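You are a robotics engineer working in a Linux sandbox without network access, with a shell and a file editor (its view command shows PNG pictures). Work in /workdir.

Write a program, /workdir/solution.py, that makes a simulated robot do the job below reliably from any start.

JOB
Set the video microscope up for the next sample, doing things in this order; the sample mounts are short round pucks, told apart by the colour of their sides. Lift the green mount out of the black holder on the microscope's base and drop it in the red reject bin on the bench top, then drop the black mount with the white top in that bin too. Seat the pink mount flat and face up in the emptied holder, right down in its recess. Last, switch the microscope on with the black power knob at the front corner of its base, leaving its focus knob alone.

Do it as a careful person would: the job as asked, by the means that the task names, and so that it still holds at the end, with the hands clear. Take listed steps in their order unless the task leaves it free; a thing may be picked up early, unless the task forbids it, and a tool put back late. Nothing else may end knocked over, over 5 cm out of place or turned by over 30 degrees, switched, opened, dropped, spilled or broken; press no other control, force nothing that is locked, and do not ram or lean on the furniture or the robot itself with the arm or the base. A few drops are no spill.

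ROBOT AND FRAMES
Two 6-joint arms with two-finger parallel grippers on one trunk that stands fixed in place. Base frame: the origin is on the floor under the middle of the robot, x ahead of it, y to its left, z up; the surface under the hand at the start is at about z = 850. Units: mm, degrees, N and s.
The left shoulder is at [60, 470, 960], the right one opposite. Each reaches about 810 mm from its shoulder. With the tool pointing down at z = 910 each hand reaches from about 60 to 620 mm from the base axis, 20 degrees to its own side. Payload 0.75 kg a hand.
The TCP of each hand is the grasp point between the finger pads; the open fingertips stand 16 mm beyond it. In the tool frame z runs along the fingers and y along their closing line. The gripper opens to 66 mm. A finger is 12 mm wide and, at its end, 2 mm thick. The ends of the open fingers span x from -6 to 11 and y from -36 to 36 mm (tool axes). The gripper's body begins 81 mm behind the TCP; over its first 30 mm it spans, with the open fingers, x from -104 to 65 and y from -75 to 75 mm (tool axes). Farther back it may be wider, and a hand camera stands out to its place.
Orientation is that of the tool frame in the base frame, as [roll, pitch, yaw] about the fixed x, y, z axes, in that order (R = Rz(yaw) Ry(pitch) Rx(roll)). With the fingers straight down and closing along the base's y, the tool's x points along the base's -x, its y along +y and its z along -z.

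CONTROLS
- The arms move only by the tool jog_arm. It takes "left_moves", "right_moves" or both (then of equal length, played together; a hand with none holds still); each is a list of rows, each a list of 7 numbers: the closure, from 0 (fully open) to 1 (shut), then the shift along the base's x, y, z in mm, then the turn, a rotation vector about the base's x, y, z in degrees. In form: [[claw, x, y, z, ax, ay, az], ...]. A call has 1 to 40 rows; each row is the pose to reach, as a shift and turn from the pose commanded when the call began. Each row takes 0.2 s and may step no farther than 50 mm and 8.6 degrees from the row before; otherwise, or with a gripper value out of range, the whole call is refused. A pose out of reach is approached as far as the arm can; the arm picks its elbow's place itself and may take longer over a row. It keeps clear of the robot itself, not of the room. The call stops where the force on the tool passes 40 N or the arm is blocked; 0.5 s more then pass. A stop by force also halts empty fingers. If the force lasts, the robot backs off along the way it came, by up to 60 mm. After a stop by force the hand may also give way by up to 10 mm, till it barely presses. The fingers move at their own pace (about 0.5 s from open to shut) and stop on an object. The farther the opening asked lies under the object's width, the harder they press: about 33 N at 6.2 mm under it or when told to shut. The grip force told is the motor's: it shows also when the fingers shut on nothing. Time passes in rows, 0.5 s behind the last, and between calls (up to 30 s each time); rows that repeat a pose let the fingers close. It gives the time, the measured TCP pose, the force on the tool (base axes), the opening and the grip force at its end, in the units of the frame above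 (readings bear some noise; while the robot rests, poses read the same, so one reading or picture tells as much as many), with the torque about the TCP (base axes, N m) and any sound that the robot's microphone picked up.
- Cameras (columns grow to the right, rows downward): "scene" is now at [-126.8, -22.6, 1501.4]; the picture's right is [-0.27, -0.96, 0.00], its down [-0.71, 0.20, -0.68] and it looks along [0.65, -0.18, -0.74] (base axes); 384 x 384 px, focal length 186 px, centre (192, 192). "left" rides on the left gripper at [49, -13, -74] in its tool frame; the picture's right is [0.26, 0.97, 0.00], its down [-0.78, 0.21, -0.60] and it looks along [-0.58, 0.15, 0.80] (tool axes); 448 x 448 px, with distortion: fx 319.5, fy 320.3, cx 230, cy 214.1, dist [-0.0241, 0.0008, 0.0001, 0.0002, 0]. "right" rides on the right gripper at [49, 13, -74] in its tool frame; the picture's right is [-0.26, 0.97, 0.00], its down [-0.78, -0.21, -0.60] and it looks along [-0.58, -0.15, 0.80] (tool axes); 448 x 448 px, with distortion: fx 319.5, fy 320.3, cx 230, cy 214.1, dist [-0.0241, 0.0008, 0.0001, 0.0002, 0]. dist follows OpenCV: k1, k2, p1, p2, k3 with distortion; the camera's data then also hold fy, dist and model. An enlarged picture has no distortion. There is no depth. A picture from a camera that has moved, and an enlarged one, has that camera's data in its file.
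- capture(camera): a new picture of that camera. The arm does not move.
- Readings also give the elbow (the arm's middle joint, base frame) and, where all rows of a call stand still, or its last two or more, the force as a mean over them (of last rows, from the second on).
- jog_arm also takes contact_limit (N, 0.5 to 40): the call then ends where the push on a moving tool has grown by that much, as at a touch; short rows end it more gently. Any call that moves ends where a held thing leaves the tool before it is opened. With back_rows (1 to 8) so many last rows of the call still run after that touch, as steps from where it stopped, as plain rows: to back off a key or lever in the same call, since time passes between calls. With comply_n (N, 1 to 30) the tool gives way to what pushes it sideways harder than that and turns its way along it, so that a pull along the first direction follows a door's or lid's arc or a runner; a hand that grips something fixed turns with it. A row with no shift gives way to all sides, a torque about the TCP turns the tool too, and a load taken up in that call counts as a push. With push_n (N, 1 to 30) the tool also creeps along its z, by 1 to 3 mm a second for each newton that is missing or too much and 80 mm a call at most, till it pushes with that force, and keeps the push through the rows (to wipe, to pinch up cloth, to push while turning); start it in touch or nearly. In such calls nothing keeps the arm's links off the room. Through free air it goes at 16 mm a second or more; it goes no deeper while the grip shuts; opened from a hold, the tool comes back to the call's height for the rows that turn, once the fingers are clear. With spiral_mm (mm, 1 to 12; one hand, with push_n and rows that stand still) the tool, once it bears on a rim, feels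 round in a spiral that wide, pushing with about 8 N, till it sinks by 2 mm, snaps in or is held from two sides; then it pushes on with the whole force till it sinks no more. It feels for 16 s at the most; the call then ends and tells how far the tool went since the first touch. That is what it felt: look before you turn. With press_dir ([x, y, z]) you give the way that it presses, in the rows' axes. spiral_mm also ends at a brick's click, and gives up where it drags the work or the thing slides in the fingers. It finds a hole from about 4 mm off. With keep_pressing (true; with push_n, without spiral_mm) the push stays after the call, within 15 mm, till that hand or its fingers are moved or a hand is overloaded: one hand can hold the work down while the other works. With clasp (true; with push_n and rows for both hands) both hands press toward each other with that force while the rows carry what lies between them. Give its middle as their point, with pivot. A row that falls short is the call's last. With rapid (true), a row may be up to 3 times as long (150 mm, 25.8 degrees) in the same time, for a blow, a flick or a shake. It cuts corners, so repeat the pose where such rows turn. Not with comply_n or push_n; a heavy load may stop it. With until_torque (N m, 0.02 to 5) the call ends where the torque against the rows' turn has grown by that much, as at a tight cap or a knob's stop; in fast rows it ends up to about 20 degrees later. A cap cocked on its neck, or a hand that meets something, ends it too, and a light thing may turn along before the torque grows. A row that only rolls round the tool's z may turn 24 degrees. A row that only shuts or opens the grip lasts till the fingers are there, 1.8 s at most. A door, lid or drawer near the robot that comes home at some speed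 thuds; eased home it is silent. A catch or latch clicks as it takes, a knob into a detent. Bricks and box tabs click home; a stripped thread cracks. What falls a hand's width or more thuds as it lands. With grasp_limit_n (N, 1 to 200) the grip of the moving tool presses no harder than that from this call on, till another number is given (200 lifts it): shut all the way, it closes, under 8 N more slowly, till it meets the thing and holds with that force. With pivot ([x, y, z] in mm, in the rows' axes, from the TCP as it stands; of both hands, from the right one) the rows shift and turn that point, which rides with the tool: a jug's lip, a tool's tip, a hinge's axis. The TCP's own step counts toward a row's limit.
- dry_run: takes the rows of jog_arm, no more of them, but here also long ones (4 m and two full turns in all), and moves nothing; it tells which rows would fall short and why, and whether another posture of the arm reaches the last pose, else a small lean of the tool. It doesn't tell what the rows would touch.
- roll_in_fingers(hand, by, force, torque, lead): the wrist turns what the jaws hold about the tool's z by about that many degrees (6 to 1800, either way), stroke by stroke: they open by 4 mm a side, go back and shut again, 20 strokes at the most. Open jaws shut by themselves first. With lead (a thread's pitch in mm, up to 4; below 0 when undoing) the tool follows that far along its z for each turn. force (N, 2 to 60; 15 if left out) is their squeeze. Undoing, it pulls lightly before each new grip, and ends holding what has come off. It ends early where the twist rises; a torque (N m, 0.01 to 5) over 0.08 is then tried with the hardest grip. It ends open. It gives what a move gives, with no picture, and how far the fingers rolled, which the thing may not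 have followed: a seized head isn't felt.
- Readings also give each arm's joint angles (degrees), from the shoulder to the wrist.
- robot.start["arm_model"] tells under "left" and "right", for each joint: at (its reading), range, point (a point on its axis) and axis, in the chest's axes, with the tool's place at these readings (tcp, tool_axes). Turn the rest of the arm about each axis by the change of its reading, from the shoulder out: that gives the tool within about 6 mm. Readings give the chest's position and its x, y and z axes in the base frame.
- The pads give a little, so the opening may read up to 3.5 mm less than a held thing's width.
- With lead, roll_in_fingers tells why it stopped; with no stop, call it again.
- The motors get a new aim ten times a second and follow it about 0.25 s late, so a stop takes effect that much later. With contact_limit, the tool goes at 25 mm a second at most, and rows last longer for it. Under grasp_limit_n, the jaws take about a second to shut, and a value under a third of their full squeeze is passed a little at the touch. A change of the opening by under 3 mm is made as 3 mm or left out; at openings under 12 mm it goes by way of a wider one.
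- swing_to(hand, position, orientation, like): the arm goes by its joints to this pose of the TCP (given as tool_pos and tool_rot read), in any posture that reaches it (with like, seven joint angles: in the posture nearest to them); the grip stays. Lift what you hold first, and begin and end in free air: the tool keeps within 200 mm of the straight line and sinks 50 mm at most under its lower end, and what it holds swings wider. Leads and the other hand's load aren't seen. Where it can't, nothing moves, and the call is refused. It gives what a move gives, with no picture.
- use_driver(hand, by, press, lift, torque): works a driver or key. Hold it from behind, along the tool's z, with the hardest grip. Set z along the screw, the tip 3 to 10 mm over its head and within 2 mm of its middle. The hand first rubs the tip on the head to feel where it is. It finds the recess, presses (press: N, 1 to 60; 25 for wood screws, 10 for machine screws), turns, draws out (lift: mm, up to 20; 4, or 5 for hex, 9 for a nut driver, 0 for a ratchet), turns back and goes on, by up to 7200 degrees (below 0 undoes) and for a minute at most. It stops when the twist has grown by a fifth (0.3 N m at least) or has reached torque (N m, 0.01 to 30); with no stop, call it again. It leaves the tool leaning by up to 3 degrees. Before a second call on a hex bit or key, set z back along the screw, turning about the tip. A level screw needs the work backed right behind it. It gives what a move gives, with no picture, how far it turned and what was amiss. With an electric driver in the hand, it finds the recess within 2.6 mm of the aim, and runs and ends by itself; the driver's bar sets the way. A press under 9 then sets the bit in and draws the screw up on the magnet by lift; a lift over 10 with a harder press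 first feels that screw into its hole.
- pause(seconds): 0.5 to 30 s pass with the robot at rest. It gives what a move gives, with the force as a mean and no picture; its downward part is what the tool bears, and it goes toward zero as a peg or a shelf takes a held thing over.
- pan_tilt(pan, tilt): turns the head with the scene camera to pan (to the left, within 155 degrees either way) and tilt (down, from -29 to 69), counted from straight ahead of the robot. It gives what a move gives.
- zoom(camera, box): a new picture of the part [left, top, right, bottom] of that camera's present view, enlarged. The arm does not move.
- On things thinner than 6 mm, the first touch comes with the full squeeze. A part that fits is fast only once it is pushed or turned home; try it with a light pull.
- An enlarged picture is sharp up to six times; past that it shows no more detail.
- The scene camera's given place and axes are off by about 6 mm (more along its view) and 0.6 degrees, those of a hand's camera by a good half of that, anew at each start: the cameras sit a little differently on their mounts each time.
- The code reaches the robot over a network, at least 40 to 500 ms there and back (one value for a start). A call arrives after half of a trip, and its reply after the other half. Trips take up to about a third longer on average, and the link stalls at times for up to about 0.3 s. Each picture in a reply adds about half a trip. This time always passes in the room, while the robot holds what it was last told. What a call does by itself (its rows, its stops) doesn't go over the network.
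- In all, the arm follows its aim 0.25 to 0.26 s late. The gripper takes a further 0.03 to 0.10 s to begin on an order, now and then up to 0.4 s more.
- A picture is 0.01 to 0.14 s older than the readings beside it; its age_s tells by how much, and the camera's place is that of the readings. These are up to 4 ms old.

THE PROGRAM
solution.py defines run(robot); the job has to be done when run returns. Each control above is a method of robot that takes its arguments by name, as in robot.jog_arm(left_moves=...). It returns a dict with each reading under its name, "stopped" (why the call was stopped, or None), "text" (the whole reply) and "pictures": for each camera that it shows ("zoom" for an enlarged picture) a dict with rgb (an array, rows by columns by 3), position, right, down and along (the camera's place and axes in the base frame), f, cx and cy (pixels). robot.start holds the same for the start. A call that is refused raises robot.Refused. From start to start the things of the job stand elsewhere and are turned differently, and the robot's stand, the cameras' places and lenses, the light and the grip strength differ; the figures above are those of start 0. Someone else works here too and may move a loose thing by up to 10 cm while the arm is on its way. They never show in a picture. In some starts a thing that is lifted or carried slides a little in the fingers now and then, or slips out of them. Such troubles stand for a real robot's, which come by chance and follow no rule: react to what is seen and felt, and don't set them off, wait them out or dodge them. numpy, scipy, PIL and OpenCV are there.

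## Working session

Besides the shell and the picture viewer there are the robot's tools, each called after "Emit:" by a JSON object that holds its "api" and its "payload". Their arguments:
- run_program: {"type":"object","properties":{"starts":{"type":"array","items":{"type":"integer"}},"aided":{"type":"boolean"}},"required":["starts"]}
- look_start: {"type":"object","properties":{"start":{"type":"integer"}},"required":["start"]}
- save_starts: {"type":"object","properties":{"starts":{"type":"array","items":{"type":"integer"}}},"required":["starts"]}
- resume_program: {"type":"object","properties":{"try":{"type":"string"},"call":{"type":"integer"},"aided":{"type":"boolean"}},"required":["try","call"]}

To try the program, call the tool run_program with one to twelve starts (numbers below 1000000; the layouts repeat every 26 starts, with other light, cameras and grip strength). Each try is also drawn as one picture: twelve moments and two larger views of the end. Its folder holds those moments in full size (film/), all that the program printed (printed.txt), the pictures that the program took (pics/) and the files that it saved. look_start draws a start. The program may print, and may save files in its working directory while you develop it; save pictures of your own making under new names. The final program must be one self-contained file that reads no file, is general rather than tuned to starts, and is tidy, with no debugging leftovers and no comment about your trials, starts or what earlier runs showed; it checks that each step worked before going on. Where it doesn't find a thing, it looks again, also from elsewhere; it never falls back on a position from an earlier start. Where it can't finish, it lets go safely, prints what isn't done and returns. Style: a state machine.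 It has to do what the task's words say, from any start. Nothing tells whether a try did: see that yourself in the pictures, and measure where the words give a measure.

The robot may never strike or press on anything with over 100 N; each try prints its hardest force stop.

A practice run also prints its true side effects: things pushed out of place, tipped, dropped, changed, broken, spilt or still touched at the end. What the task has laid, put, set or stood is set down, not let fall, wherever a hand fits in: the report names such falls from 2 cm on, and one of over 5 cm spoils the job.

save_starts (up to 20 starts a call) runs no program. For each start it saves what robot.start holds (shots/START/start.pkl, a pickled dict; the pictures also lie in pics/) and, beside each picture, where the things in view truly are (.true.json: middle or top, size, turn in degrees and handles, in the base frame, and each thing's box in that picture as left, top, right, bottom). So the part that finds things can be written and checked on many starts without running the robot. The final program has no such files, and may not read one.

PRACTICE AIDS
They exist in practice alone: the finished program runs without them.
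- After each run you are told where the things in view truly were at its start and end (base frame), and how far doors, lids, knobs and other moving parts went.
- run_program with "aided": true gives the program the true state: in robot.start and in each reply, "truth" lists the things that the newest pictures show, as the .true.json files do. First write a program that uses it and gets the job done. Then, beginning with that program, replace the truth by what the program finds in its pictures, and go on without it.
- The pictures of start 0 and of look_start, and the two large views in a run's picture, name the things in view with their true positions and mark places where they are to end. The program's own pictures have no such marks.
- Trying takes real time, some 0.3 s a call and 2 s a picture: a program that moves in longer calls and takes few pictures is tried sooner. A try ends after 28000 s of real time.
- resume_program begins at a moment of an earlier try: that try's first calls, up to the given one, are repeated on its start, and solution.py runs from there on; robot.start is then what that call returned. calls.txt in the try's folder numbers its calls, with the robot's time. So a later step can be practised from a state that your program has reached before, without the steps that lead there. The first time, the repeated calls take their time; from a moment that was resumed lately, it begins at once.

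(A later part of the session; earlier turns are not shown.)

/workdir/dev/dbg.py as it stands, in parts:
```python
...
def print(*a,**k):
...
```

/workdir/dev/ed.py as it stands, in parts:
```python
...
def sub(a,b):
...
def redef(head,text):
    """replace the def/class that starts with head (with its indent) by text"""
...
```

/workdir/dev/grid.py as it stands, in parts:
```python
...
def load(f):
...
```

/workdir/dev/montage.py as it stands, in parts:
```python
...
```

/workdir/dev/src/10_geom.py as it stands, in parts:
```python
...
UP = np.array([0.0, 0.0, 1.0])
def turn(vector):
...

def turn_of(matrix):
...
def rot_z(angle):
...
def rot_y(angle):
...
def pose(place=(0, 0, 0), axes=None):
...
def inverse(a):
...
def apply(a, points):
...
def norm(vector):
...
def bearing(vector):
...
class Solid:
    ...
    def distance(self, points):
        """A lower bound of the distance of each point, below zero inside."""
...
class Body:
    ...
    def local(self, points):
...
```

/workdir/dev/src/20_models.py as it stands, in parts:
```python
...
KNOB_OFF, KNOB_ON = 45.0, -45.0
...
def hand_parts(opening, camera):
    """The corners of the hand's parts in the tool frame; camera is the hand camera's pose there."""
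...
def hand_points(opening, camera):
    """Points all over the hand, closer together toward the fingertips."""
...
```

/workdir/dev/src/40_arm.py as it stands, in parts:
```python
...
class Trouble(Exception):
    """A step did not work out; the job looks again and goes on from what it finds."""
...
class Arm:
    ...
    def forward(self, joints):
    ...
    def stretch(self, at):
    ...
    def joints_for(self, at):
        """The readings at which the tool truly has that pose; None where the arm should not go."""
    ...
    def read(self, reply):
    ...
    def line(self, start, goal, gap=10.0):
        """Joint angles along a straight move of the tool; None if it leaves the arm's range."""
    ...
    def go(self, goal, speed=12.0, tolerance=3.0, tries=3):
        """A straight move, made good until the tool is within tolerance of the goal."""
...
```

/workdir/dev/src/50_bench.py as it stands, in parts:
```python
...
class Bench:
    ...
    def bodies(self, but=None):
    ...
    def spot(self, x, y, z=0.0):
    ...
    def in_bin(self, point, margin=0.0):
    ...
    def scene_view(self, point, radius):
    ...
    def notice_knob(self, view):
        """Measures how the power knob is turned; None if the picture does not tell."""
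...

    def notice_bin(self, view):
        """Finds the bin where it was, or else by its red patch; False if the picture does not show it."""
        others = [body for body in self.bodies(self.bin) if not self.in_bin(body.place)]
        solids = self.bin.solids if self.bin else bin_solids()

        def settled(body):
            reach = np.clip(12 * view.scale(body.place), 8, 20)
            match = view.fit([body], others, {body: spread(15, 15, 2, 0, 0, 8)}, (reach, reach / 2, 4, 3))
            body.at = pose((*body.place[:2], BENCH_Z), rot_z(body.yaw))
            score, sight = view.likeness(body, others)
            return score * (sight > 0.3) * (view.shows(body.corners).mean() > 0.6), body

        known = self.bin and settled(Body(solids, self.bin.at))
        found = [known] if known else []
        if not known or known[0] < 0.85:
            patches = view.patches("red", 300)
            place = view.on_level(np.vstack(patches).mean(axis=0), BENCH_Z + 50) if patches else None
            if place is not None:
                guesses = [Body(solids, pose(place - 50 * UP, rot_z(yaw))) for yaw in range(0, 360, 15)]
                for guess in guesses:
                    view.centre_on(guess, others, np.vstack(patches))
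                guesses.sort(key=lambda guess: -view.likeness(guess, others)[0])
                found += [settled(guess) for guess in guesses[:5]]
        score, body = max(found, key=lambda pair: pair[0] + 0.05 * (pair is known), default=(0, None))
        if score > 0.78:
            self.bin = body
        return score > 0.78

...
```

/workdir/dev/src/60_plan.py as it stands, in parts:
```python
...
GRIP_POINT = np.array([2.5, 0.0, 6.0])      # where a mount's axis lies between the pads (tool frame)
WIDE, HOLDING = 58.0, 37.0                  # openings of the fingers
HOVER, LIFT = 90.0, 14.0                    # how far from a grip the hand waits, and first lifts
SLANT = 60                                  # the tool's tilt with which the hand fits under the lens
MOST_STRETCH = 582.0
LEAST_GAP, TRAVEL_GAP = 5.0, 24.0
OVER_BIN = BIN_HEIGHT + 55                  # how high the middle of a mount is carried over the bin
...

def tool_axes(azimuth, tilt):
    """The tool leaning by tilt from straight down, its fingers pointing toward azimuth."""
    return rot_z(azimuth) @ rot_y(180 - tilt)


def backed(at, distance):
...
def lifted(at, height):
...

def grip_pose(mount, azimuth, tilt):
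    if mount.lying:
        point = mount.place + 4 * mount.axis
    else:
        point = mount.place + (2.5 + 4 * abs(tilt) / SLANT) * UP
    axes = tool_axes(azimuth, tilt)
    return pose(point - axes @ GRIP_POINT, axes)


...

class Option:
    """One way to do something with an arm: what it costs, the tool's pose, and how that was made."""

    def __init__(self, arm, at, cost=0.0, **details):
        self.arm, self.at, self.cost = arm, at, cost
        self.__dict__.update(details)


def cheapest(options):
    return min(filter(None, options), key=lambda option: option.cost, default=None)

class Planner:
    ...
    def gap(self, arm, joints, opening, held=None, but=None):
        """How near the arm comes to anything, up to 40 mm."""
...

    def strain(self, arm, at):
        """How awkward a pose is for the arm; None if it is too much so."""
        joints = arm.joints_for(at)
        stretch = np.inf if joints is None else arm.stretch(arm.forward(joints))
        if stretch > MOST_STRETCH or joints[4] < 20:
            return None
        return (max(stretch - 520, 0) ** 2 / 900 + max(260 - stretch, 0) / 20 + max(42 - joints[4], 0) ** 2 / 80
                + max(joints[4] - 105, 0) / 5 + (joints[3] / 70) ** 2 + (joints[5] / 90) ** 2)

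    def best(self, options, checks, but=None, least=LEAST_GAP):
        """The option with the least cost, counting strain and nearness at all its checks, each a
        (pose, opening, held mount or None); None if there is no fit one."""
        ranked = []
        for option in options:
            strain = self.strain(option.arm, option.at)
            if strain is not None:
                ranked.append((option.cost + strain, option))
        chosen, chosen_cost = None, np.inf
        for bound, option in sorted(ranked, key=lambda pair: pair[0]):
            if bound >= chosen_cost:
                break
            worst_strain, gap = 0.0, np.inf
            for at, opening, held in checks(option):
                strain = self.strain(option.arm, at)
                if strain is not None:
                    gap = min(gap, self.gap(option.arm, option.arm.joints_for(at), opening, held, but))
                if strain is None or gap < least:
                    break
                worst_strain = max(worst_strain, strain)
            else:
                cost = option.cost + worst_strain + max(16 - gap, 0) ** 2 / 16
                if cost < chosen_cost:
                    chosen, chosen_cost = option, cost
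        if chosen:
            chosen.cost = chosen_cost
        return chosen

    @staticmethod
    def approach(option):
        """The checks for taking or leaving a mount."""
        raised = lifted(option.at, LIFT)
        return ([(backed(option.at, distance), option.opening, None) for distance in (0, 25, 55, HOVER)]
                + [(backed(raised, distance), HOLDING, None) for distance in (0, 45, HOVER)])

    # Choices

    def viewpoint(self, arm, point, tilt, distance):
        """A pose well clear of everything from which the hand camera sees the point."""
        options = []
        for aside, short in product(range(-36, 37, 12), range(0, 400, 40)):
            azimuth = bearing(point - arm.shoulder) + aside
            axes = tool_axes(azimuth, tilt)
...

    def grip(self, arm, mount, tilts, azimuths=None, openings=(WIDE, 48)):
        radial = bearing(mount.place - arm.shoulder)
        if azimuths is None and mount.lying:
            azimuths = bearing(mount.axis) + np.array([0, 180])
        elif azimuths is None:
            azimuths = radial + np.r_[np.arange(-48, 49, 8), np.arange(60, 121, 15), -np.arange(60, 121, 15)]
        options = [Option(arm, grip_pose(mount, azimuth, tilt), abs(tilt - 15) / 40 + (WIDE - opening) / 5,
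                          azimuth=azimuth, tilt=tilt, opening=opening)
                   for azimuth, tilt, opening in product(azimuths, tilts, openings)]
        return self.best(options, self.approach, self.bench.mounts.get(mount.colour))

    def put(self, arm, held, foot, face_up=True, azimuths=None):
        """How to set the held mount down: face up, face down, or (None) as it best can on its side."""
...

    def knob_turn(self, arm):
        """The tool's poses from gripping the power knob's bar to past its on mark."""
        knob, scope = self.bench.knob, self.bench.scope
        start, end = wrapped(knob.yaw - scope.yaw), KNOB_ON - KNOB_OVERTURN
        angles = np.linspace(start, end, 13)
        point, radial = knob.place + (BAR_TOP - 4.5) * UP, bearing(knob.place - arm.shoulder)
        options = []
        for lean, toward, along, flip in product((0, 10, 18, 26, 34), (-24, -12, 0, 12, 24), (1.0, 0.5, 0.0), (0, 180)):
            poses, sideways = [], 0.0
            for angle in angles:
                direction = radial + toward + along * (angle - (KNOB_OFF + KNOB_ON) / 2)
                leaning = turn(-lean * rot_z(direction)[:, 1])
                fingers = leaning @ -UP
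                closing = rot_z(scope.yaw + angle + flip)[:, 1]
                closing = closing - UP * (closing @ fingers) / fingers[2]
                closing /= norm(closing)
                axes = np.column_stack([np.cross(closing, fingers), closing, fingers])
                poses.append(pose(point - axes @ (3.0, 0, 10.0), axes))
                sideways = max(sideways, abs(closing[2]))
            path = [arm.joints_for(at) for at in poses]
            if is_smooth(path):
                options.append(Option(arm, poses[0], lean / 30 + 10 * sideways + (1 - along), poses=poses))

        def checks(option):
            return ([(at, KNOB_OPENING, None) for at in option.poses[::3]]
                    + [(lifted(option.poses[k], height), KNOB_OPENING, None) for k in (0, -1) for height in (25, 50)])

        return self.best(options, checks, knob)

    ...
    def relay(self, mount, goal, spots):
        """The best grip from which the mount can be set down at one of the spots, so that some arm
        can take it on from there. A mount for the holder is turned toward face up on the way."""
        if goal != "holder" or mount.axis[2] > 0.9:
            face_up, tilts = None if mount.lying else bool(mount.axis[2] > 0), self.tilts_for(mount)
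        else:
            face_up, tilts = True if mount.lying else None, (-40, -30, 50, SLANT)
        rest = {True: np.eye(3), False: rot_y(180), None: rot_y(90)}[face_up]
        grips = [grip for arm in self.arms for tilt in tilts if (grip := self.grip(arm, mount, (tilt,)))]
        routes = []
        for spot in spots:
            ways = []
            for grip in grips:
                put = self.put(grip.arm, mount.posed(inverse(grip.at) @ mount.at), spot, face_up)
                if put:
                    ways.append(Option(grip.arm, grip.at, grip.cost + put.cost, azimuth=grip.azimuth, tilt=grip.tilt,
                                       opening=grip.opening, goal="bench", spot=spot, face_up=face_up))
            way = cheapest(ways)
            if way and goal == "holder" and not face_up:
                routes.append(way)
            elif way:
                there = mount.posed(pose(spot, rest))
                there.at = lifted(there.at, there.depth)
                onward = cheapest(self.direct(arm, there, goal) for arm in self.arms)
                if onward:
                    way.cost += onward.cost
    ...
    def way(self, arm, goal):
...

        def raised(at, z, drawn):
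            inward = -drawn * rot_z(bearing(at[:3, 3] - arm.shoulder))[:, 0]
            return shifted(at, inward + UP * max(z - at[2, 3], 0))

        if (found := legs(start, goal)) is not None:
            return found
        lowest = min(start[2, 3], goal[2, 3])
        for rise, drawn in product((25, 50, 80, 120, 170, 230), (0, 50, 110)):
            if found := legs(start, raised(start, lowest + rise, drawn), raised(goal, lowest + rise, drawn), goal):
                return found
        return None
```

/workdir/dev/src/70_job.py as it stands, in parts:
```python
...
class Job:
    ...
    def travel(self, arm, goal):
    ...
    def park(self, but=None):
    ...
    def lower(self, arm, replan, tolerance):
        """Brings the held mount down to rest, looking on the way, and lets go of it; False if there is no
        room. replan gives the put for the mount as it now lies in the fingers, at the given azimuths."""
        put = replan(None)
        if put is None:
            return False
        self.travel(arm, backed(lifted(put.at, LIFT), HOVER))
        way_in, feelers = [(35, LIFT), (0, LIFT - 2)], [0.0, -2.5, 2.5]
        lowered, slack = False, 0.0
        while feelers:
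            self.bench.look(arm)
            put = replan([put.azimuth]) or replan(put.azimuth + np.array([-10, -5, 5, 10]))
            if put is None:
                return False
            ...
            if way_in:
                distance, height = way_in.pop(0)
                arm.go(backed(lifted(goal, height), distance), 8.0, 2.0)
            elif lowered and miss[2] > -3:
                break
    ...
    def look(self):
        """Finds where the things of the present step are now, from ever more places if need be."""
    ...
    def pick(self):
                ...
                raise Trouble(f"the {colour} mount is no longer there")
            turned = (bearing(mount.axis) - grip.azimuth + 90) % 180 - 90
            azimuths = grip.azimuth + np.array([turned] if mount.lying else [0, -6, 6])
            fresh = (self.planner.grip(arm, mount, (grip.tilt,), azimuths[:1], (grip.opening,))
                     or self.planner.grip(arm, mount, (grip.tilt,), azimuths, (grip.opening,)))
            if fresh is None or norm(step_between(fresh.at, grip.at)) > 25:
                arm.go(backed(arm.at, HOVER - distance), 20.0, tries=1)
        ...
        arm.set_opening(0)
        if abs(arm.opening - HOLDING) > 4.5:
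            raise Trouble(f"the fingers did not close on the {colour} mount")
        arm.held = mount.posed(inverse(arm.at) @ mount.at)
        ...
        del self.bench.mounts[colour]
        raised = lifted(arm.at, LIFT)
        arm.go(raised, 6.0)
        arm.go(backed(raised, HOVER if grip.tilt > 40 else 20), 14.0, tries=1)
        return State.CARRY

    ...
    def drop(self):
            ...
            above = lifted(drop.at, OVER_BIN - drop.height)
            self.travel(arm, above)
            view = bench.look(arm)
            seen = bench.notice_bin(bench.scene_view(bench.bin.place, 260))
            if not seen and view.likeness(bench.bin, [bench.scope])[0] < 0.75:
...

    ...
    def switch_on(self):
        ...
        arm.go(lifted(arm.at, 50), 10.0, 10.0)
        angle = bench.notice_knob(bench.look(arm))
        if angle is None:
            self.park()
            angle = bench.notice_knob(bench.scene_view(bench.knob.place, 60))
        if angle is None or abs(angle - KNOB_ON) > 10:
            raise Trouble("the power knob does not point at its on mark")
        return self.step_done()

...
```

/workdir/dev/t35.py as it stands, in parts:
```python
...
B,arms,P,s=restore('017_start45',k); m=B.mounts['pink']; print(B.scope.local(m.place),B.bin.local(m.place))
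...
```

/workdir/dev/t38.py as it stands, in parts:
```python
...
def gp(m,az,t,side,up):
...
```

```bash
cd /workdir/dev; cat > t39.py <<'P'
exec(open('/workdir/dev/t38.py').read().split("for a in arms[1:]")[0])
def why(arm,at,o,but):
    pts=apply(at,hand_points(o,arm.camera)); loc=hand_points(o,arm.camera); out=[]
    for body in B.bodies(but)+[B.neighbours]:
        l=body.local(pts)
        for so in body.solids:
            dd=so.distance(l); out.append((round(float(dd.min()),1),so.name or 'nb',loc[dd.argmin()].round().tolist()))
    return sorted(out)[:3]
a=arms[1]
for p in [(90,10,-18,3),(90,5,-18,3),(90,0,-18,3),(90,0,-24,3),(-90,0,24,3),(-90,0,18,3),(-90,-5,18,3),(-90,5,24,3),(-90,-5,15,3),(80,5,-18,3),(100,5,-18,3)]:
    at=gp(m,*p); print(p,round(a.stretch(at)),P.strain(a,at),why(a,at,48,m))
for l in hand_parts(48,a.camera): print(np.array(l).min(0).round(),np.array(l).max(0).round())
P
python3 t39.py; python3 - <<'P'
import json,glob
import numpy as np
for n in range(26):
    f=glob.glob(f'/workdir/shots/{n}/pics/*scene*.true.json')[0]; T=json.load(open(f))['things']
    st=[t for t in T if 'stage' in t['name']][0]['top']
    print(n,st[:2],[(t['name'][:8],(np.array(t['centre'][:2])-st[:2]).astype(int).tolist()) for t in T if ('mount' in t['name'] and t['centre'][2]<890) or 'bin' in t['name']])
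P
```

```text
[-139.1 -242.5   12.9] [-30.4 115.5  12.9]
(90, 10, -18, 3) 584 4.218476711047522 [(3.8, 'bin', [28.0, 20.0, -95.0]), (4.0, 'bin', [28.0, 48.0, -95.0]), (13.6, 'base', [-10.0, -26.0, -7.0])]
(90, 5, -18, 3) 595 None [(-0.9, 'bin', [43.0, 17.0, -81.0]), (11.2, 'bin', [28.0, 48.0, -108.0]), (12.3, 'base', [-10.0, -26.0, -7.0])]
(90, 0, -18, 3) 607 None [(-0.9, 'bin', [50.0, 19.0, -77.0]), (11.1, 'base', [-10.0, -26.0, -7.0]), (20.2, 'bin', [65.0, 23.0, -85.0])]
(90, 0, -24, 3) 591 None [(-0.8, 'bin', [50.0, 19.0, -77.0]), (11.1, 'base', [-10.0, -26.0, -7.0]), (11.5, 'bin', [53.0, 20.0, -94.0])]
(-90, 0, 24, 3) 588 None [(7.8, 'bin', [-94.0, -21.0, -99.0]), (13.3, 'base', [14.0, 27.0, -15.0]), (13.3, 'bin', [-30.0, 54.0, -60.0])]
(-90, 0, 18, 3) 603 None [(12.2, 'base', [14.0, 27.0, -15.0]), (13.3, 'bin', [-30.0, 54.0, -60.0]), (14.0, 'bin', [-30.0, -46.0, -60.0])]
(-90, -5, 18, 3) 592 None [(7.6, 'bin', [-30.0, 54.0, -60.0]), (8.4, 'bin', [-30.0, -46.0, -60.0]), (14.1, 'base', [14.0, 27.0, -15.0])]
(-90, 5, 24, 3) 600 None [(12.2, 'bin', [-102.0, -21.0, -96.0]), (12.6, 'base', [12.0, 26.0, -7.0]), (19.2, 'bin', [-30.0, 54.0, -60.0])]
(-90, -5, 15, 3) 600 None [(7.6, 'bin', [-30.0, 54.0, -60.0]), (8.4, 'bin', [-30.0, -54.0, -60.0]), (14.1, 'base', [14.0, 27.0, -15.0])]
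(80, 5, -18, 3) 601 None [(-0.7, 'bin', [48.0, 2.0, -81.0]), (10.6, 'bin', [65.0, 23.0, -85.0]), (13.7, 'base', [-13.0, -27.0, -15.0])]
(100, 5, -18, 3) 591 None [(-0.3, 'bin', [28.0, 48.0, -95.0]), (1.6, 'bin', [28.0, 48.0, -95.0]), (7.8, 'base', [-10.0, -33.0, -7.0])]
[-18. -47. -30.] [ 17. -24.  16.]
[-30. -54. -60.] [ 26. -28. -30.]
[-18.  24. -30.] [17. 47. 16.]
[-30.  28. -60.] [ 26.  54. -30.]
[-22. -50. -81.] [ 22. -24. -60.]
[-22.  24. -81.] [ 22.  50. -60.]
[ -25  -75 -122] [ 28  75 -81]
[ -32  -35 -235] [  32   35 -122]
[-111.  -21. -134.] [-63.  21. -96.]
[ 43.   2. -94.] [ 69.  23. -72.]Traceback (most recent call last):
  File "<stdin>", line 6, in <module>
KeyError: 'centre'
```

```bash
cd /workdir/dev; cp -r src src_old4; cat ed.py dbg.py build.sh; python3 - <<'P'
import json,glob
import numpy as np
for n in range(26):
    f=glob.glob(f'/workdir/shots/{n}/pics/*scene*.true.json')[0]; T=json.load(open(f))['things']
    st=[t for t in T if 'stage' in t['name']][0]['top']
    print(n,st[:2],[(t['name'][:6],(np.array(t['centre'][:2])-st[:2]).astype(int).tolist()) for t in T if 'centre' in t and ('mount' in t['name'] and t['centre'][2]<890)])
P
```

```text
import glob
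def _file(a):
    hits=[f for f in sorted(glob.glob('/workdir/dev/src/*.py')) if a in open(f).read()]
    assert len(hits)==1,(hits,a); return hits[0]
def sub(a,b):
    f=_file(a); s=open(f).read(); assert s.count(a)==1,('many',a); open(f,'w').write(s.replace(a,b))
def redef(head,text):
    """replace the def/class that starts with head (with its indent) by text"""
    f=_file(head); L=open(f).read().split('\n'); i=[k for k,l in enumerate(L) if l.lstrip().startswith(head)]; assert len(i)==1,head; i=i[0]
    ind=len(L[i])-len(L[i].lstrip()); j=i+1
    while j<len(L) and (not L[j].strip() or len(L[j])-len(L[j].lstrip())>ind): j+=1
    while not L[j-1].strip(): j-=1
    L[i:j]=text.strip('\n').split('\n') if text.strip() else []
    if not text.strip() and i<len(L) and not L[i].strip(): del L[i]
    open(f,'w').write('\n'.join(L))
# ---- development wrapper (not part of the final program) ----
import pickle, time, traceback
np.set_printoptions(precision=1, suppress=True, linewidth=220)
LOG=open('log.txt','w'); NOW={'t':0,'n':0,'pic':None,'truth':None,'t0':time.time()}; REC=[]
def log(*a): print('%5.0f'%NOW['t'],*a,file=LOG,flush=True)
_print=print
class Spy:
    def __init__(s,r): s._r=r; s.start=r.start; s.Refused=r.Refused
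    def __getattr__(s,n):
        f=getattr(s._r,n)
        def g(**k):
            NOW['n']+=1
            r=f(**k); NOW['t']=r.get('t',NOW['t']); NOW['r']=r if 't' in r else NOW.get('r')
            if r.get('truth'): NOW['truth']=r['truth']
            if r.get('stopped'): log('  STOP',n,r['stopped'])
            snd=[l for l in r.get('text','').split('\n') if 'sound' in l.lower() or 'heard' in l.lower()]
            if snd: log('  SOUND',snd)
            return r
        return g
def wrap(cls,name,after,before=None):
    f=getattr(cls,name)
    def g(self,*a,**k):
        pre=before(self,*a,**k) if before else None
        r=f(self,*a,**k); after(self,r,pre,*a,**k); return r
    setattr(cls,name,g)
def ax(at): return 'az%.0f t%.0f'%(bearing(np.cross(at[:3,1],UP)),angle_between(at[:3,2],-UP))
def md(m): return 'None' if m is None else '%s %s z%.3f'%(m.colour,m.place,m.axis[2])
for st in State:
    if st is not State.END:
        wrap(Job,st.name.lower(),lambda s,r,p:None,lambda s,st=st:(log('==',st.name,'call',NOW['n'],'step',s.step,'real %.0f'%(time.time()-NOW['t0'])),SNAP(s,st)))
def SNAP(job,st):
    if st in (State.PICK,): log('   route',job.route.arm.side,job.route.goal,'c%.1f'%job.route.cost,ax(job.route.at),job.route.opening,job.route.at[:3,3])
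    keep=lambda o:{k:v for k,v in o.__dict__.items() if k not in ('robot','arms','bench','planner','overview','route','hand_shapes','first_view')}
    try:
        route=job.route and {k:(v.side if k=='arm' else v) for k,v in job.route.__dict__.items()}
        flat=lambda b:b and (getattr(b,'colour',None),b.at)
        B=job.bench
        SNAPS.append(dict(state=st.name,call=NOW['n'],job=keep(job),route=route,arms=[{**keep(a),'held':flat(a.held)} for a in job.arms],
            bench=dict(scope=flat(B.scope),knob=flat(B.knob),bin=flat(B.bin),mounts={c:flat(m) for c,m in B.mounts.items()},fix=B.scene_fix)))
        pickle.dump(SNAPS,open('snaps.pkl','wb'))
    except Exception as e: log('snap',e)
SNAPS=[]
def after_follow(s,r,pre,path,*a,**k):
    e=step_between(s.true_pose(path[-1]),s.at); R=NOW['r']
    log('  mv',s.side[0],'%.0fmm'%norm(pre[:3,3]-s.at[:3,3]),'->',s.at[:3,3],ax(s.at),'err',e[:3],'dq',np.round(s.joints-path[-1],2).tolist(),'F',np.round(R[s.side+'_contact_force']).astype(int).tolist(),'w%.1f'%s.opening)
wrap(Arm,'follow',after_follow,lambda s,*a,**k:s.at)
wrap(Arm,'set_opening',lambda s,r,p,o:log('  open',s.side[0],o,'->',s.opening))
def after_look(s,v,pre,arm):
    log('  look#%d'%NOW['n'],arm.side[0],'anch',v.anchored,'corr',step_between(pre,arm.at),('held %.2f %s tilt %.1f'%(v.held_score,arm.held.place,angle_between((arm.at@arm.held.at)[:3,2],UP))+' at %s'%s.scope.local((arm.at@arm.held.at)[:3,3])) if arm.held else '')
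    REC.append(dict(n=NOW['n'],at=v.at,camera=arm.camera,opening=arm.opening,held=arm.held and (arm.held.colour,arm.held.at),scope=s.scope.at,knob=s.knob.at,bin=s.bin and s.bin.at,mounts={c:m.at for c,m in s.mounts.items()},truth=NOW['truth'],joints=arm.joints,side=arm.side))
    pickle.dump(REC,open('looks.pkl','wb'))
wrap(Bench,'look',after_look,lambda s,arm:arm.at)
wrap(Bench,'notice_mount',lambda s,r,p,v,c:log('   mount#%d'%NOW['n'],c,md(r)))
wrap(Bench,'notice_bin',lambda s,r,p,v:r and log('   bin#%d'%NOW['n'],s.bin.place,'%.0f'%s.bin.yaw))
wrap(Bench,'notice_knob',lambda s,r,p,v:log('   knob#%d'%NOW['n'],r))
wrap(Bench,'scan',lambda s,r,p,c:log('   scan scope',s.scope.place,[md(m) for m in s.mounts.values()]))
wrap(Bench,'notice_in_bin',lambda s,r,p,v,c:log('   inbin#%d'%NOW['n'],r))
wrap(Bench,'is_seated',lambda s,r,p,v,c:log('   seated#%d'%NOW['n'],r))
def print(*a,**k):
    _print(*a,**k)
    if 'file' not in k: log('PRINT',*a)
def run(robot):
    global MOST_TROUBLES
    MOST_TROUBLES=5
    job=Job(Spy(robot))
    try: job.run()
    except Exception:
        log(traceback.format_exc()); _print(traceback.format_exc()[-900:])
    log('end calls',NOW['n'],'real %.0f'%(time.time()-NOW['t0']),[a.slack.round(2).tolist() for a in job.arms])
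#!/bin/bash
cd /workdir/dev
python3 - "$@" <<'P'
import glob,sys
parts=[open(f).read().strip('\n') for f in sorted(glob.glob('src/[0-9]*.py'))]
text=parts[0]+'\n\n'+'\n\n\n'.join(parts[1:])+'\n'
for a in sys.argv[1:]: text+='\n\n'+open(a+'.py').read()
open('/workdir/solution.py','w').write(text)
compile(text,'solution.py','exec')
P
0 [590.0, -20.0] [('rough ', [-280, -41]), ('polish', [-229, -168]), ('polish', [-210, 170])]
1 [590.0, -20.0] [('rough ', [-231, -155]), ('polish', [-218, -349]), ('polish', [-210, 170])]
2 [590.0, 280.0] [('rough ', [-258, -190]), ('polish', [-178, -216]), ('polish', [-210, 170])]
3 [590.0, 280.0] [('rough ', [-222, -174]), ('polish', [-282, -308]), ('polish', [-210, 170])]
4 [590.0, -20.0] [('rough ', [-294, -95]), ('polish', [-275, -168]), ('polish', [-210, 170])]
5 [690.0, 180.0] [('rough ', [-223, -129]), ('polish', [-188, -193]), ('polish', [-210, 170])]
6 [590.0, 180.0] [('rough ', [-187, -100]), ('polish', [-207, -222]), ('polish', [-210, 170])]
7 [640.0, -20.0] [('rough ', [-252, -134]), ('polish', [-189, -192]), ('polish', [-210, 170])]
8 [640.0, 130.0] [('rough ', [-233, -188]), ('polish', [-250, -266])]
9 [590.0, -20.0] [('rough ', [-239, -73]), ('polish', [-213, -167]), ('polish', [-210, 170])]
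10 [690.0, 180.0] [('rough ', [-259, -58]), ('polish', [-189, -169]), ('polish', [-210, 170])]
11 [740.0, 230.0] [('rough ', [-218, -51]), ('polish', [-263, -298]), ('polish', [-210, 170])]
12 [690.0, 180.0] [('rough ', [-275, -15]), ('polish', [-207, -222]), ('polish', [-210, 170])]
13 [590.0, 30.0] [('rough ', [-252, -127]), ('polish', [-266, -201]), ('polish', [-210, 170])]
14 [640.0, 130.0] [('rough ', [-237, -132]), ('polish', [-192, -219])]
15 [640.0, -20.0] [('rough ', [-275, -33]), ('polish', [-288, -175]), ('polish', [-210, 170])]
16 [590.0, 30.0] [('rough ', [-176, -54]), ('polish', [-257, -253]), ('polish', [-210, 170])]
17 [590.0, 280.0] [('rough ', [-220, -129]), ('polish', [-275, -350]), ('polish', [-210, 170])]
18 [590.0, -20.0] [('rough ', [-219, -188]), ('polish', [-283, -241]), ('polish', [-210, 170])]
19 [690.0, 180.0] [('rough ', [-266, -184]), ('polish', [-139, -244])]
20 [640.0, 130.0] [('rough ', [-263, -18]), ('polish', [-241, -198]), ('polish', [-210, 170])]
21 [640.0, 130.0] [('rough ', [-200, -22]), ('polish', [-194, -209]), ('polish', [-210, 170])]
22 [640.0, 30.0] [('rough ', [-219, -26]), ('polish', [-272, -248]), ('polish', [-210, 170])]
23 [590.0, 280.0] [('rough ', [-230, -175]), ('polish', [-222, -325]), ('polish', [-210, 170])]
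24 [590.0, 30.0] [('rough ', [-202, -149]), ('polish', [-119, -320])]
25 [690.0, 280.0] [('rough ', [-248, -79]), ('polish', [-282, -256]), ('polish', [-210, 170])]
```

```bash
cd /workdir/dev; python3 - <<'P'
from ed import *
sub('''MOST_STRETCH = 582.0
''','''MOST_STRETCH, FULL_STRETCH = 582.0, 600.0    # from shoulder to wrist: as a rule, and in need
''')
redef('def tool_axes(','''
def tool_axes(azimuth, tilt, side=0.0):
    """The tool leaning by tilt from straight down, its fingers pointing toward azimuth; side leans it
    along the fingers' closing line."""
    return rot_z(azimuth) @ turn((side, 0, 0)) @ rot_y(180 - tilt)
''')
redef('def grip_pose(','''
def grip_pose(mount, azimuth, tilt, side=0.0):
    if mount.lying:
        point = mount.place + 4 * mount.axis
    else:
        point = mount.place + (2.5 + 4 * abs(tilt) / SLANT + abs(side) / 4) * UP
    axes = tool_axes(azimuth, tilt, side)
    return pose(point - axes @ GRIP_POINT, axes)
''')
redef('class Option:','''
class Option:
    """One way to do something with an arm: what it costs, the tool's pose, and how that was made."""

    reach = MOST_STRETCH

    def __init__(self, arm, at, cost=0.0, **details):
        self.arm, self.at, self.cost = arm, at, cost
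        self.__dict__.update(details)
''')
sub('''    def strain(self, arm, at):''','''    def strain(self, arm, at, reach=MOST_STRETCH):''')
sub("if stretch > MOST_STRETCH or joints[4] < 20","if stretch > reach or joints[4] < 20")
sub("strain = self.strain(option.arm, option.at)","strain = self.strain(option.arm, option.at, option.reach)")
sub("strain = self.strain(option.arm, at)","strain = self.strain(option.arm, at, option.reach)")
sub('''    @staticmethod
    def approach(option):
        """The checks for taking or leaving a mount."""
        raised = lifted(option.at, LIFT)
        return ([(backed(option.at, distance), option.opening, None) for distance in (0, 25, 55, HOVER)]
                + [(backed(raised, distance), HOLDING, None) for distance in (0, 45, HOVER)])
''','''    def way_out(self, at):
        """The poses by which a mount leaves its place: upward, or else out from under the lens."""
        raised = lifted(at, LIFT)
        if norm(self.bench.scope.local(at[:3, 3])[:2]) < UNDER_LENS:
            return [raised, backed(raised, 35), backed(raised, HOVER)]
        return [raised, lifted(backed(raised, 10), 20)]

    def approach(self, option):
        """The checks for taking or leaving a mount."""
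        return ([(backed(option.at, distance), option.opening, None) for distance in (0, 25, 55, HOVER)]
                + [(at, HOLDING, None) for at in self.way_out(option.at)])
''')
sub('''SLANT = 60                                  # the tool's tilt with which the hand fits under the lens
''','''SLANT = 60                                  # the tool's tilt with which the hand fits under the lens
UNDER_LENS = 110.0                          # how far from the holder the lens is still in the way
''')
redef('def grip(self','''
    def best_grip(self, arm, mount, manners, reach=MOST_STRETCH, least=LEAST_GAP):
        """The best of these manners of gripping the mount, each an (azimuth, tilt, side, opening)."""
        options = [Option(arm, grip_pose(mount, azimuth, tilt, side),
                          abs(tilt - 15) / 40 + abs(side) / 2 + (WIDE - opening) / 5,
                          azimuth=azimuth, tilt=tilt, side=side, opening=opening, reach=reach)
                   for azimuth, tilt, side, opening in manners]
        return self.best(options, self.approach, self.bench.mounts.get(mount.colour), least)

    def grip(self, arm, mount, tilts):
        if mount.lying:
            azimuths = bearing(mount.axis) + np.array([0, 180])
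        else:
            wide = np.arange(60, 121, 15)
            azimuths = bearing(mount.place - arm.shoulder) + np.r_[np.arange(-48, 49, 8), wide, -wide]
        return self.best_grip(arm, mount, product(azimuths, tilts, (0,), (WIDE, 48)))

    def cramped_grip(self, arm, mount):
        """A grip for a mount that is hemmed in or far off: from any side, leaning, with the arm stretched."""
        azimuths = bearing(mount.axis) + np.array([0, 180]) if mount.lying else np.arange(0, 360, 7.5)
        manners = product(azimuths, (-30, -15, -5, 0, 5, 15, 30, 45, SLANT), (0, -9, 9, -14, 14, -18, 18), (52,))
        return self.best_grip(arm, mount, manners, FULL_STRETCH)

    def regrip(self, grip, mount):
        """The same grip for the mount as it is now seen, or else one close to it."""
        azimuth = grip.azimuth + mount.lying * ((bearing(mount.axis) - grip.azimuth + 90) % 180 - 90)
        close = product(azimuth + np.array([0] if mount.lying else [0, -6, 6]), grip.tilt + np.array([0, -3, 3]),
                        grip.side * np.array([1, 1.15]), (grip.opening,))
        return (self.best_grip(grip.arm, mount, [(azimuth, grip.tilt, grip.side, grip.opening)], grip.reach)
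                or self.best_grip(grip.arm, mount, close, grip.reach))
''')
sub('''        grips = [grip for arm in self.arms for tilt in tilts if (grip := self.grip(arm, mount, (tilt,)))]
''','''        grips = [grip for arm in self.arms for tilt in tilts if (grip := self.grip(arm, mount, (tilt,)))]
        grips = grips or [grip for arm in self.arms if (grip := self.cramped_grip(arm, mount))]
''')
sub('''                    ways.append(Option(grip.arm, grip.at, grip.cost + put.cost, azimuth=grip.azimuth, tilt=grip.tilt,
                                       opening=grip.opening, goal="bench", spot=spot, face_up=face_up))
''','''                    ways.append(Option(**{**vars(grip), "cost": grip.cost + put.cost},
                                       goal="bench", spot=spot, face_up=face_up))
''')
sub('''    def knob_turn(self, arm):''','''    def level_like(self, arm, at):
        """A pose that has the held mount where that pose has it, but as level as it is now."""
        place, options = apply(at, arm.held.place), []
        for aside in range(-90, 91, 15):
            axes = rot_z(aside) @ arm.at[:3, :3]
            options.append(Option(arm, pose(place - axes @ arm.held.place, axes), norm(turn_of(axes @ at[:3, :3].T)) / 20))
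        return self.best(options, lambda option: [(option.at, arm.opening, arm.held)], least=TRAVEL_GAP)

    def knob_turn(self, arm):''')
sub('''        for rise, drawn in product((25, 50, 80, 120, 170, 230), (0, 50, 110)):
''','''        detours = list(product((25, 50, 80, 120, 170, 230), (0, 50, 110)))
        if arm.held:        # it stays over the bench where it can
            detours.sort(key=lambda detour: detour[1])
        for rise, drawn in detours:
''')
# job
sub('''        self.travel(arm, backed(lifted(put.at, LIFT), HOVER))
        way_in, feelers = [(35, LIFT), (0, LIFT - 2)], [0.0, -2.5, 2.5]
''','''        *way_in, ahead = self.planner.way_out(put.at)
        self.travel(arm, ahead)
        way_in, feelers = [inverse(put.at) @ at for at in way_in], [0.0, -2.5, 2.5]
''')
sub('''                distance, height = way_in.pop(0)
                arm.go(backed(lifted(goal, height), distance), 8.0, 2.0)
''','''                arm.go(goal @ way_in.pop(), 8.0, 2.0)
''')
sub('''            turned = (bearing(mount.axis) - grip.azimuth + 90) % 180 - 90
            azimuths = grip.azimuth + np.array([turned] if mount.lying else [0, -6, 6])
            fresh = (self.planner.grip(arm, mount, (grip.tilt,), azimuths[:1], (grip.opening,))
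                     or self.planner.grip(arm, mount, (grip.tilt,), azimuths, (grip.opening,)))
''','''            fresh = self.planner.regrip(grip, mount)
''')
sub('''        if abs(arm.opening - HOLDING) > 4.5:
''','''        if not -4.5 < arm.opening - HOLDING < 4.5 + abs(grip.side) / 3:
''')
sub('''        raised = lifted(arm.at, LIFT)
        arm.go(raised, 6.0)
        arm.go(backed(raised, HOVER if grip.tilt > 40 else 20), 14.0, tries=1)
''','''        way_out = self.planner.way_out(arm.at)
        arm.go(way_out[0], 6.0)
        arm.go(way_out[-1], 14.0, tries=1)
''')
sub('''            self.travel(arm, above)
            view = bench.look(arm)
''','''            if not bench.in_bin(arm.at[:3, 3]) and (level := self.planner.level_like(arm, above)):
                self.travel(arm, level.at)
            self.travel(arm, above)
            view = bench.look(arm)
''')
sub('''        angle = bench.notice_knob(bench.look(arm))
        if angle is None:
            self.park()
            angle = bench.notice_knob(bench.scene_view(bench.knob.place, 60))
        if angle is None or abs(angle - KNOB_ON) > 10:
            raise Trouble("the power knob does not point at its on mark")
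''','''        if not bench.is_switched_on(bench.look(arm)):
            self.park()
            if not bench.is_switched_on(bench.scene_view(bench.knob.place, 60)):
                raise Trouble("the power knob does not point at its on mark")
''')
sub('''    def notice_bin(self, view):''','''    def is_switched_on(self, view):
        angle = self.notice_knob(view)
        return angle is not None and abs(angle - KNOB_ON) < 10

    def notice_bin(self, view):''')
P
./build.sh dbg; head -c 600 v.py; cat > t40.py <<'P'
exec(open('/workdir/dev/t35.py').read().split("for a in arms")[0])
import time
t=time.time()
for a in arms:
    g=P.cramped_grip(a,m); print(a.side,g and {k:v for k,v in vars(g).items() if k not in('arm','at')},time.time()-t)
spots=[B.spot(x, y) for y in (-100, -40, -160, 20, -220, 80) for x in (-250, -200)]
r=P.relay(m,'holder',spots); print(r and {k:v for k,v in vars(r).items() if k not in('arm','at')},time.time()-t)
a=r.arm
print([ (round(P.gap(a,a.joints_for(at),o,None,m),1),round(a.stretch(a.forward(a.joints_for(at))))) for at,o,_ in P.approach(r)],a.joints_for(r.at))
P
python3 t40.py
```

```text
import sys, pickle, json, glob
sys.path.insert(0,'/workdir/dev')
for f in sorted(glob.glob('/workdir/dev/src/[1-9]*.py')): exec(compile(open(f).read(),f,'exec'))
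from montage import montage
np.set_printoptions(precision=1,suppress=True,linewidth=200)
def loadpic(f):
    j=json.load(open(f[:-4]+'.json')); j={k:(np.array(v) if isinstance(v,list) else v) for k,v in j.items()}
    j['rgb']=cv2.imread(f)[:,:,::-1].copy(); return j
def draw(v,bodies,s=2,edges=True,wire=False,gamma=0.8):
    im=cv2.resize((np.clip(v.rgb[:,:,::-1]*.85,0,1)**gamma*255).astype(np.uint8),None,fx=s,fy=s,interpolation=cv2.[-139.1 -242.5   12.9] [-30.4 115.5  12.9]
left {'cost': np.float64(21.949100493603535), 'azimuth': np.float64(277.5), 'tilt': 45, 'side': 18, 'opening': 52, 'reach': 600.0} 0.3547956943511963
right {'cost': np.float64(25.45131961736017), 'azimuth': np.float64(270.0), 'tilt': -5, 'side': 18, 'opening': 52, 'reach': 600.0} 1.7142400741577148
{'cost': np.float64(39.27265416697772), 'azimuth': np.float64(277.5), 'tilt': 45, 'side': 18, 'opening': 52, 'reach': 600.0, 'goal': 'bench', 'spot': array([498. ,  78.3, 850. ]), 'face_up': True} 5.519563913345337
[(np.float64(7.0), 588), (np.float64(10.1), 573), (np.float64(22.5), 555), (np.float64(35.0), 537), (np.float64(14.2), 589), (np.float64(20.5), 586)] [ 42.5  59.6  39.3  27.6  40.1 -61.3]
```

Emit:
{"api": "run_program", "payload": {"starts": [45,71], "aided": true}}

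```text
start 45: the program ran to its end; ended at 500 s after 244 calls; force stops 0; side effects: none; picture: runs/018_start45/film.png
truly, at the start (base frame, mm): rough mount middle [690.0, 180.0, 904.0], turned 0.0 degrees; micrograph bench reject bin top [570.0, -180.0, 853.0], turned 90.0 degrees; rough mount middle [424.0, -4.0, 863.0], turned -49.0 degrees; polished mount middle [551.0, -64.0, 863.0], turned 96.0 degrees; video microscope stage top [690.0, 180.0, 891.0], turned -90.0 degrees; video microscope power switch middle [590.0, 250.0, 896.0], turned to 0.0 degrees (shut 0.0, open 90.0); polished mount middle [480.0, 350.0, 863.0], turned 0.0 degrees; reject bin middle [580.0, -180.0, 900.0], turned 90.0 degrees; video microscope capture button middle [590.0, 10.0, 892.0], slid to -0.0 (shut 0.0, open 5.0); housing dryer heat dial middle [570.0, -315.0, 951.0], turned to 0.0 degrees (shut 0.0, open 120.0); polisher speed dial middle [555.0, 505.0, 951.0], turned to 0.0 degrees (shut 0.0, open 120.0)
truly, at the end (base frame, mm): polished mount middle [688.0, 178.0, 904.0], turned 155.0 degrees; video microscope stage top [690.0, 180.0, 891.0], turned -90.0 degrees; video microscope power switch middle [590.0, 250.0, 896.0], turned to 90.0 degrees (shut 0.0, open 90.0); polisher speed dial middle [555.0, 505.0, 951.0], turned to 0.0 degrees (shut 0.0, open 120.0); polished mount middle [480.0, 350.0, 863.0], turned 0.0 degrees; housing dryer heat dial middle [570.0, -315.0, 951.0], turned to 0.0 degrees (shut 0.0, open 120.0)
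truly, parts that move: video microscope power switch turns from 0 (shut) to 90 (open) degrees: 0 at the start, 0 to 90 on the way, 90 at the end; video microscope capture button slides from 0 (shut) to 5 (open) mm: -0 at the start, -0 to -0 on the way, -0 at the end; housing dryer heat dial turns from 0 (shut) to 120 (open) degrees: 0 at the start, 0 to 0 on the way, 0 at the end; polisher speed dial turns from 0 (shut) to 120 (open) degrees: 0 at the start, 0 to 0 on the way, 0 at the end; video microscope focus dial turns from 0 (shut) to 120 (open) degrees: 0 at the start, 0 to 0 on the way, 0 at the end; micrograph bench left drawer slides from 0 (shut) to 340 (open) mm: 0 at the start, 0 to 0 on the way, 0 at the end; polisher wheel turns from 0 (shut) to 360 (open) degrees: 0 at the start, 0 to 0 on the way, 0 at the end; housing dryer lid turns from 0 (shut) to 85 (open) degrees: -0 at the start, -0 to -0 on the way, -0 at the end
The job is done.

start 71: the program ran to its end; ended at 409 s after 241 calls; force stops 0; side effects: none; picture: runs/018_start71/film.png
truly, at the start (base frame, mm): rough mount middle [690.0, 180.0, 904.0], turned 0.0 degrees; micrograph bench reject bin top [570.0, -180.0, 853.0], turned 90.0 degrees; rough mount middle [424.0, -4.0, 863.0], turned -49.0 degrees; polished mount middle [551.0, -64.0, 863.0], turned 96.0 degrees; video microscope stage top [690.0, 180.0, 891.0], turned -90.0 degrees; video microscope power switch middle [590.0, 250.0, 896.0], turned to 0.0 degrees (shut 0.0, open 90.0); polished mount middle [480.0, 350.0, 863.0], turned 0.0 degrees; reject bin middle [580.0, -180.0, 900.0], turned 90.0 degrees; video microscope capture button middle [590.0, 10.0, 892.0], slid to -0.0 (shut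 0.0, open 5.0); housing dryer heat dial middle [570.0, -315.0, 951.0], turned to 0.0 degrees (shut 0.0, open 120.0)
truly, at the end (base frame, mm): rough mount middle [599.0, -178.0, 866.0], turned -113.0 degrees; polished mount middle [689.0, 179.0, 904.0], turned 103.0 degrees; video microscope stage top [690.0, 180.0, 891.0], turned -90.0 degrees; video microscope power switch middle [590.0, 250.0, 896.0], turned to 90.0 degrees (shut 0.0, open 90.0); polisher speed dial middle [555.0, 505.0, 951.0], turned to 0.0 degrees (shut 0.0, open 120.0); polished mount middle [480.0, 350.0, 863.0], turned 0.0 degrees; housing dryer heat dial middle [570.0, -315.0, 951.0], turned to 0.0 degrees (shut 0.0, open 120.0)
truly, parts that move: video microscope power switch turns from 0 (shut) to 90 (open) degrees: 0 at the start, 0 to 90 on the way, 90 at the end; video microscope capture button slides from 0 (shut) to 5 (open) mm: -0 at the start, -0 to -0 on the way, -0 at the end; housing dryer heat dial turns from 0 (shut) to 120 (open) degrees: 0 at the start, 0 to 0 on the way, 0 at the end; polisher speed dial turns from 0 (shut) to 120 (open) degrees: 0 at the start, 0 to 0 on the way, 0 at the end; video microscope focus dial turns from 0 (shut) to 120 (open) degrees: 0 at the start, 0 to 0 on the way, 0 at the end; micrograph bench left drawer slides from 0 (shut) to 340 (open) mm: 0 at the start, 0 to 0 on the way, 0 at the end; polisher wheel turns from 0 (shut) to 360 (open) degrees: 0 at the start, 0 to 0 on the way, 0 at the end; housing dryer lid turns from 0 (shut) to 85 (open) degrees: -0 at the start, -0 to -0 on the way, -0 at the end
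The job is done.
```

```bash
cd /workdir/runs; python3 ../dev/sumry.py 018; for r in 018_start45; do awk '/step 2/{f=1} f' $r/log.txt | sed 's/dq \[[^]]*\]//' | cut -c1-150 | head -64; done
```

```text
45 lbe21 rbi10 iT rbi7 iF137 iF140 iT lbe39 lho11 sT inbin 2
71 lbe20 rbi8 rbi10 iT rbi6 iT lbe39 lho11 sT inbin 2
  298 == LOOK call 143 step 2 real 550
  305   mv r 452mm -> [ 287.7 -558.8 1180.9] az-20 t0 err [-2.3  1.2  0.9]  F [-8, 4, -14] w49.9
  305    bin#145 [ 590.7 -179.1  850. ] 0
  305    mount#146 pink pink [559.4 -63.5 863. ] z1.000
  305 == PLAN call 146 step 2 real 561
  305 == PICK call 147 step 2 real 567
  305    route left bench c39.5 az-83 t48 52 [557.3 -61.3 878.7]
  314   open l 52 -> 52.0
  320   mv l 659mm -> [528.    0.4 930.8] az-83 t47 err [-1.5  1.2 -8.4]  F [-11, 9, 2] w52.0
  321   look#151 l anch False corr [ 0.1  0.4  0.7  0.  -0.1 -0.1] 
  321    bin#152 [ 590.8 -179.   850. ] 0
  321    mount#152 pink pink [558.5 -64.3 862.8] z1.000
  326   mv l 58mm -> [549.  -42.3 898.6] az-82 t47 err [ 1.7  0.3 -0. ]  F [-20, 18, 0] w52.0
  327   look#155 l anch False corr [ 0.  -0.2  0.1  0.  -0.  -0.1] 
  327    mount#155 pink pink [559.4 -65.6 862.5] z1.000
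  331   mv l 31mm -> [556.5 -63.1 877.6] az-82 t48 err [-0.8  0.7 -0.5]  F [-22, 18, 2] w52.0
  332   look#158 l anch False corr [ 0.  -0.1  0.   0.  -0.  -0.1] 
  332    mount#158 pink pink [559.3 -66.2 862.5] z1.000
  335   open l 0 -> 37.7
  337   mv l 7mm -> [555.  -62.7 887.8] az-83 t47 err [-1.8  1.4 -7.8]  F [8, -7, -8] w37.7
  339   mv l 9mm -> [556.7 -64.7 896.6] az-83 t48 err [-0.2 -0.6  0.9]  F [2, -1, -6] w37.7
  341   mv l 22mm -> [550.5 -58.2 916.4] az-83 t47 err [-3.3 -0.9 -5.9]  F [24, -23, -4] w37.7
  341 == CARRY call 162 step 2 real 611
  342   look#164 l anch False corr [-0.   0.2  0.2  0.   0.   0.1] held 0.83 [11.1 -0.6 15.5] tilt 0.9 at [-142.9 -239.1   48.5]
  342 == SET_DOWN call 164 step 2 real 614
  346   mv l 26mm -> [551.8 -57.7 942.3] az-83 t48 err [1.3 0.3 0.6]  F [2, -1, -8] w37.7
  353   mv l 143mm -> [489.7  71.5 947.5] az-6 t49 err [ 3.  -0.5  5.8]  F [-8, 16, -1] w37.4
  355   mv l 28mm -> [485.8  70.6 920. ] az-6 t48 err [-0.9 -1.4 -1.7]  F [2, -4, 5] w37.4
  356   look#170 l anch True corr [-0.2 -0.5 -1.5  0.   0.   0.1] held 0.85 [11.1 -1.3 14.8] tilt 0.3 at [-208.9 -104.    50.7]
  360   mv l 26mm -> [494.1  73.5 894.3] az-6 t48 err [-0.5 -0.8 -0.5]  F [1, -2, 5] w37.4
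  361   look#173 l anch True corr [-0.   0.3 -0.8 -0.   0.  -0.1] held 0.86 [11.5 -1.4 14.1] tilt 0.4 at [-201.3 -100.7   25.8]
  365   mv l 13mm -> [495.2  75.9 880.9] az-6 t48 err [-0.1  1.6  1.8]  F [-4, 5, 6] w37.4
  366   look#176 l anch True corr [ 0.2 -0.4 -0.1  0.  -0.1 -0. ] held 0.87 [11.4 -1.5 14.3] tilt 0.3 at [-199.7  -98.8   13.1]
  370   open l 58.0 -> 58.5
  373   mv l 91mm -> [430.   65.  942.4] az-5 t48 err [0.2 2.6 1.6]  F [5, -8, -5] w58.5
  374   look#180 l anch True corr [ 0.2 -0.   0.6  0.1  0.  -0. ] 
  374    mount#180 pink pink [497.1  79.1 862.7] z1.000
  374 == PLAN call 180 step 2 real 663
  374 == PICK call 180 step 2 real 664
  374    route left holder c11.7 az18 t60 58.0 [493.9  77.9 874. ]
  377   open l 58.0 -> 58.5
  380   mv l 31mm -> [421.5  53.2 917.2] az18 t60 err [ 1.7 -0.4 -1.8]  F [-6, 16, 2] w58.5
  382   look#184 l anch True corr [-0.2 -0.6  0.2  0.1 -0.   0.1] 
  382    bin#185 [ 590.8 -179.   850. ] 0
  382    mount#185 pink pink [497.8  79.1 862.2] z1.000
  386   mv l 58mm -> [468.6  67.1 887.6] az18 t60 err [-0.9 -2.7 -1.2]  F [-6, 9, 5] w58.5
  388   mv l 4mm -> [469.6  70.1 890.8] az18 t60 err [0.  0.2 2. ]  F [5, -11, -6] w58.5
  390   mv l 1mm -> [469.9  69.6 890.4] az18 t60 err [ 0.3 -0.3  1.6]  F [1, -3, 5] w58.5
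  391   look#190 l anch True corr [-0.2  0.1 -0.   0.1  0.1  0. ] 
  391    mount#190 pink pink [498.9  79.2 862.4] z1.000
  394   mv l 33mm -> [494.3  78.9 870.9] az18 t60 err [-0.6  1.1 -3.3]  F [-7, 11, 4] w58.5
  396   mv l 2mm -> [494.6  79.  872.8] az19 t60 err [-0.4  1.2 -1.3]  F [-8, 15, 3] w58.5
  397   look#194 l anch True corr [ 0.3 -0.1 -0.1 -0.1  0.1 -0. ] 
  397    mount#194 pink pink [498.2  79.3 862.2] z1.000
  400   open l 0 -> 35.9
  402   mv l 19mm -> [496.3  79.2 891.9] az19 t60 err [ 1.3 -0.1  5.2]  F [10, -17, -7] w35.6
  404   mv l 5mm -> [495.3  80.2 887.1] az19 t59 err [0.4 0.9 0.4]  F [-1, -1, 9] w35.6
  406   mv l 25mm -> [487.5  76.  910. ] az19 t59 err [ 0.7 -0.5 -1.8]  F [2, 0, -8] w35.6
  406 == CARRY call 198 step 2 real 719
  407   look#200 l anch True corr [ 0.6 -0.5  0.9 -0.2 -0.1  0. ] held 0.89 [18.6  0.3 15.5] tilt 4.6 at [-206.2 -101.1   37.1]
  407 == SEAT call 200 step 2 real 724
  411   mv l 25mm -> [487.   76.3 936.2] az19 t60 err [-1.   0.7  0.3]  F [1, 0, -8] w35.6
  414   mv l 169mm -> [616.3 171.  989.3] az5 t59 err [-0.1 -2.3 -0.2]  F [4, -5, -6] w35.6
  416   look#204 l anch True corr [ 0.6  1.1  1.6 -0.   0.2 -0.3] held 0.97 [18.8  0.4 15.1] tilt 3.8 at [-77.   -7.1 117. ]
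```

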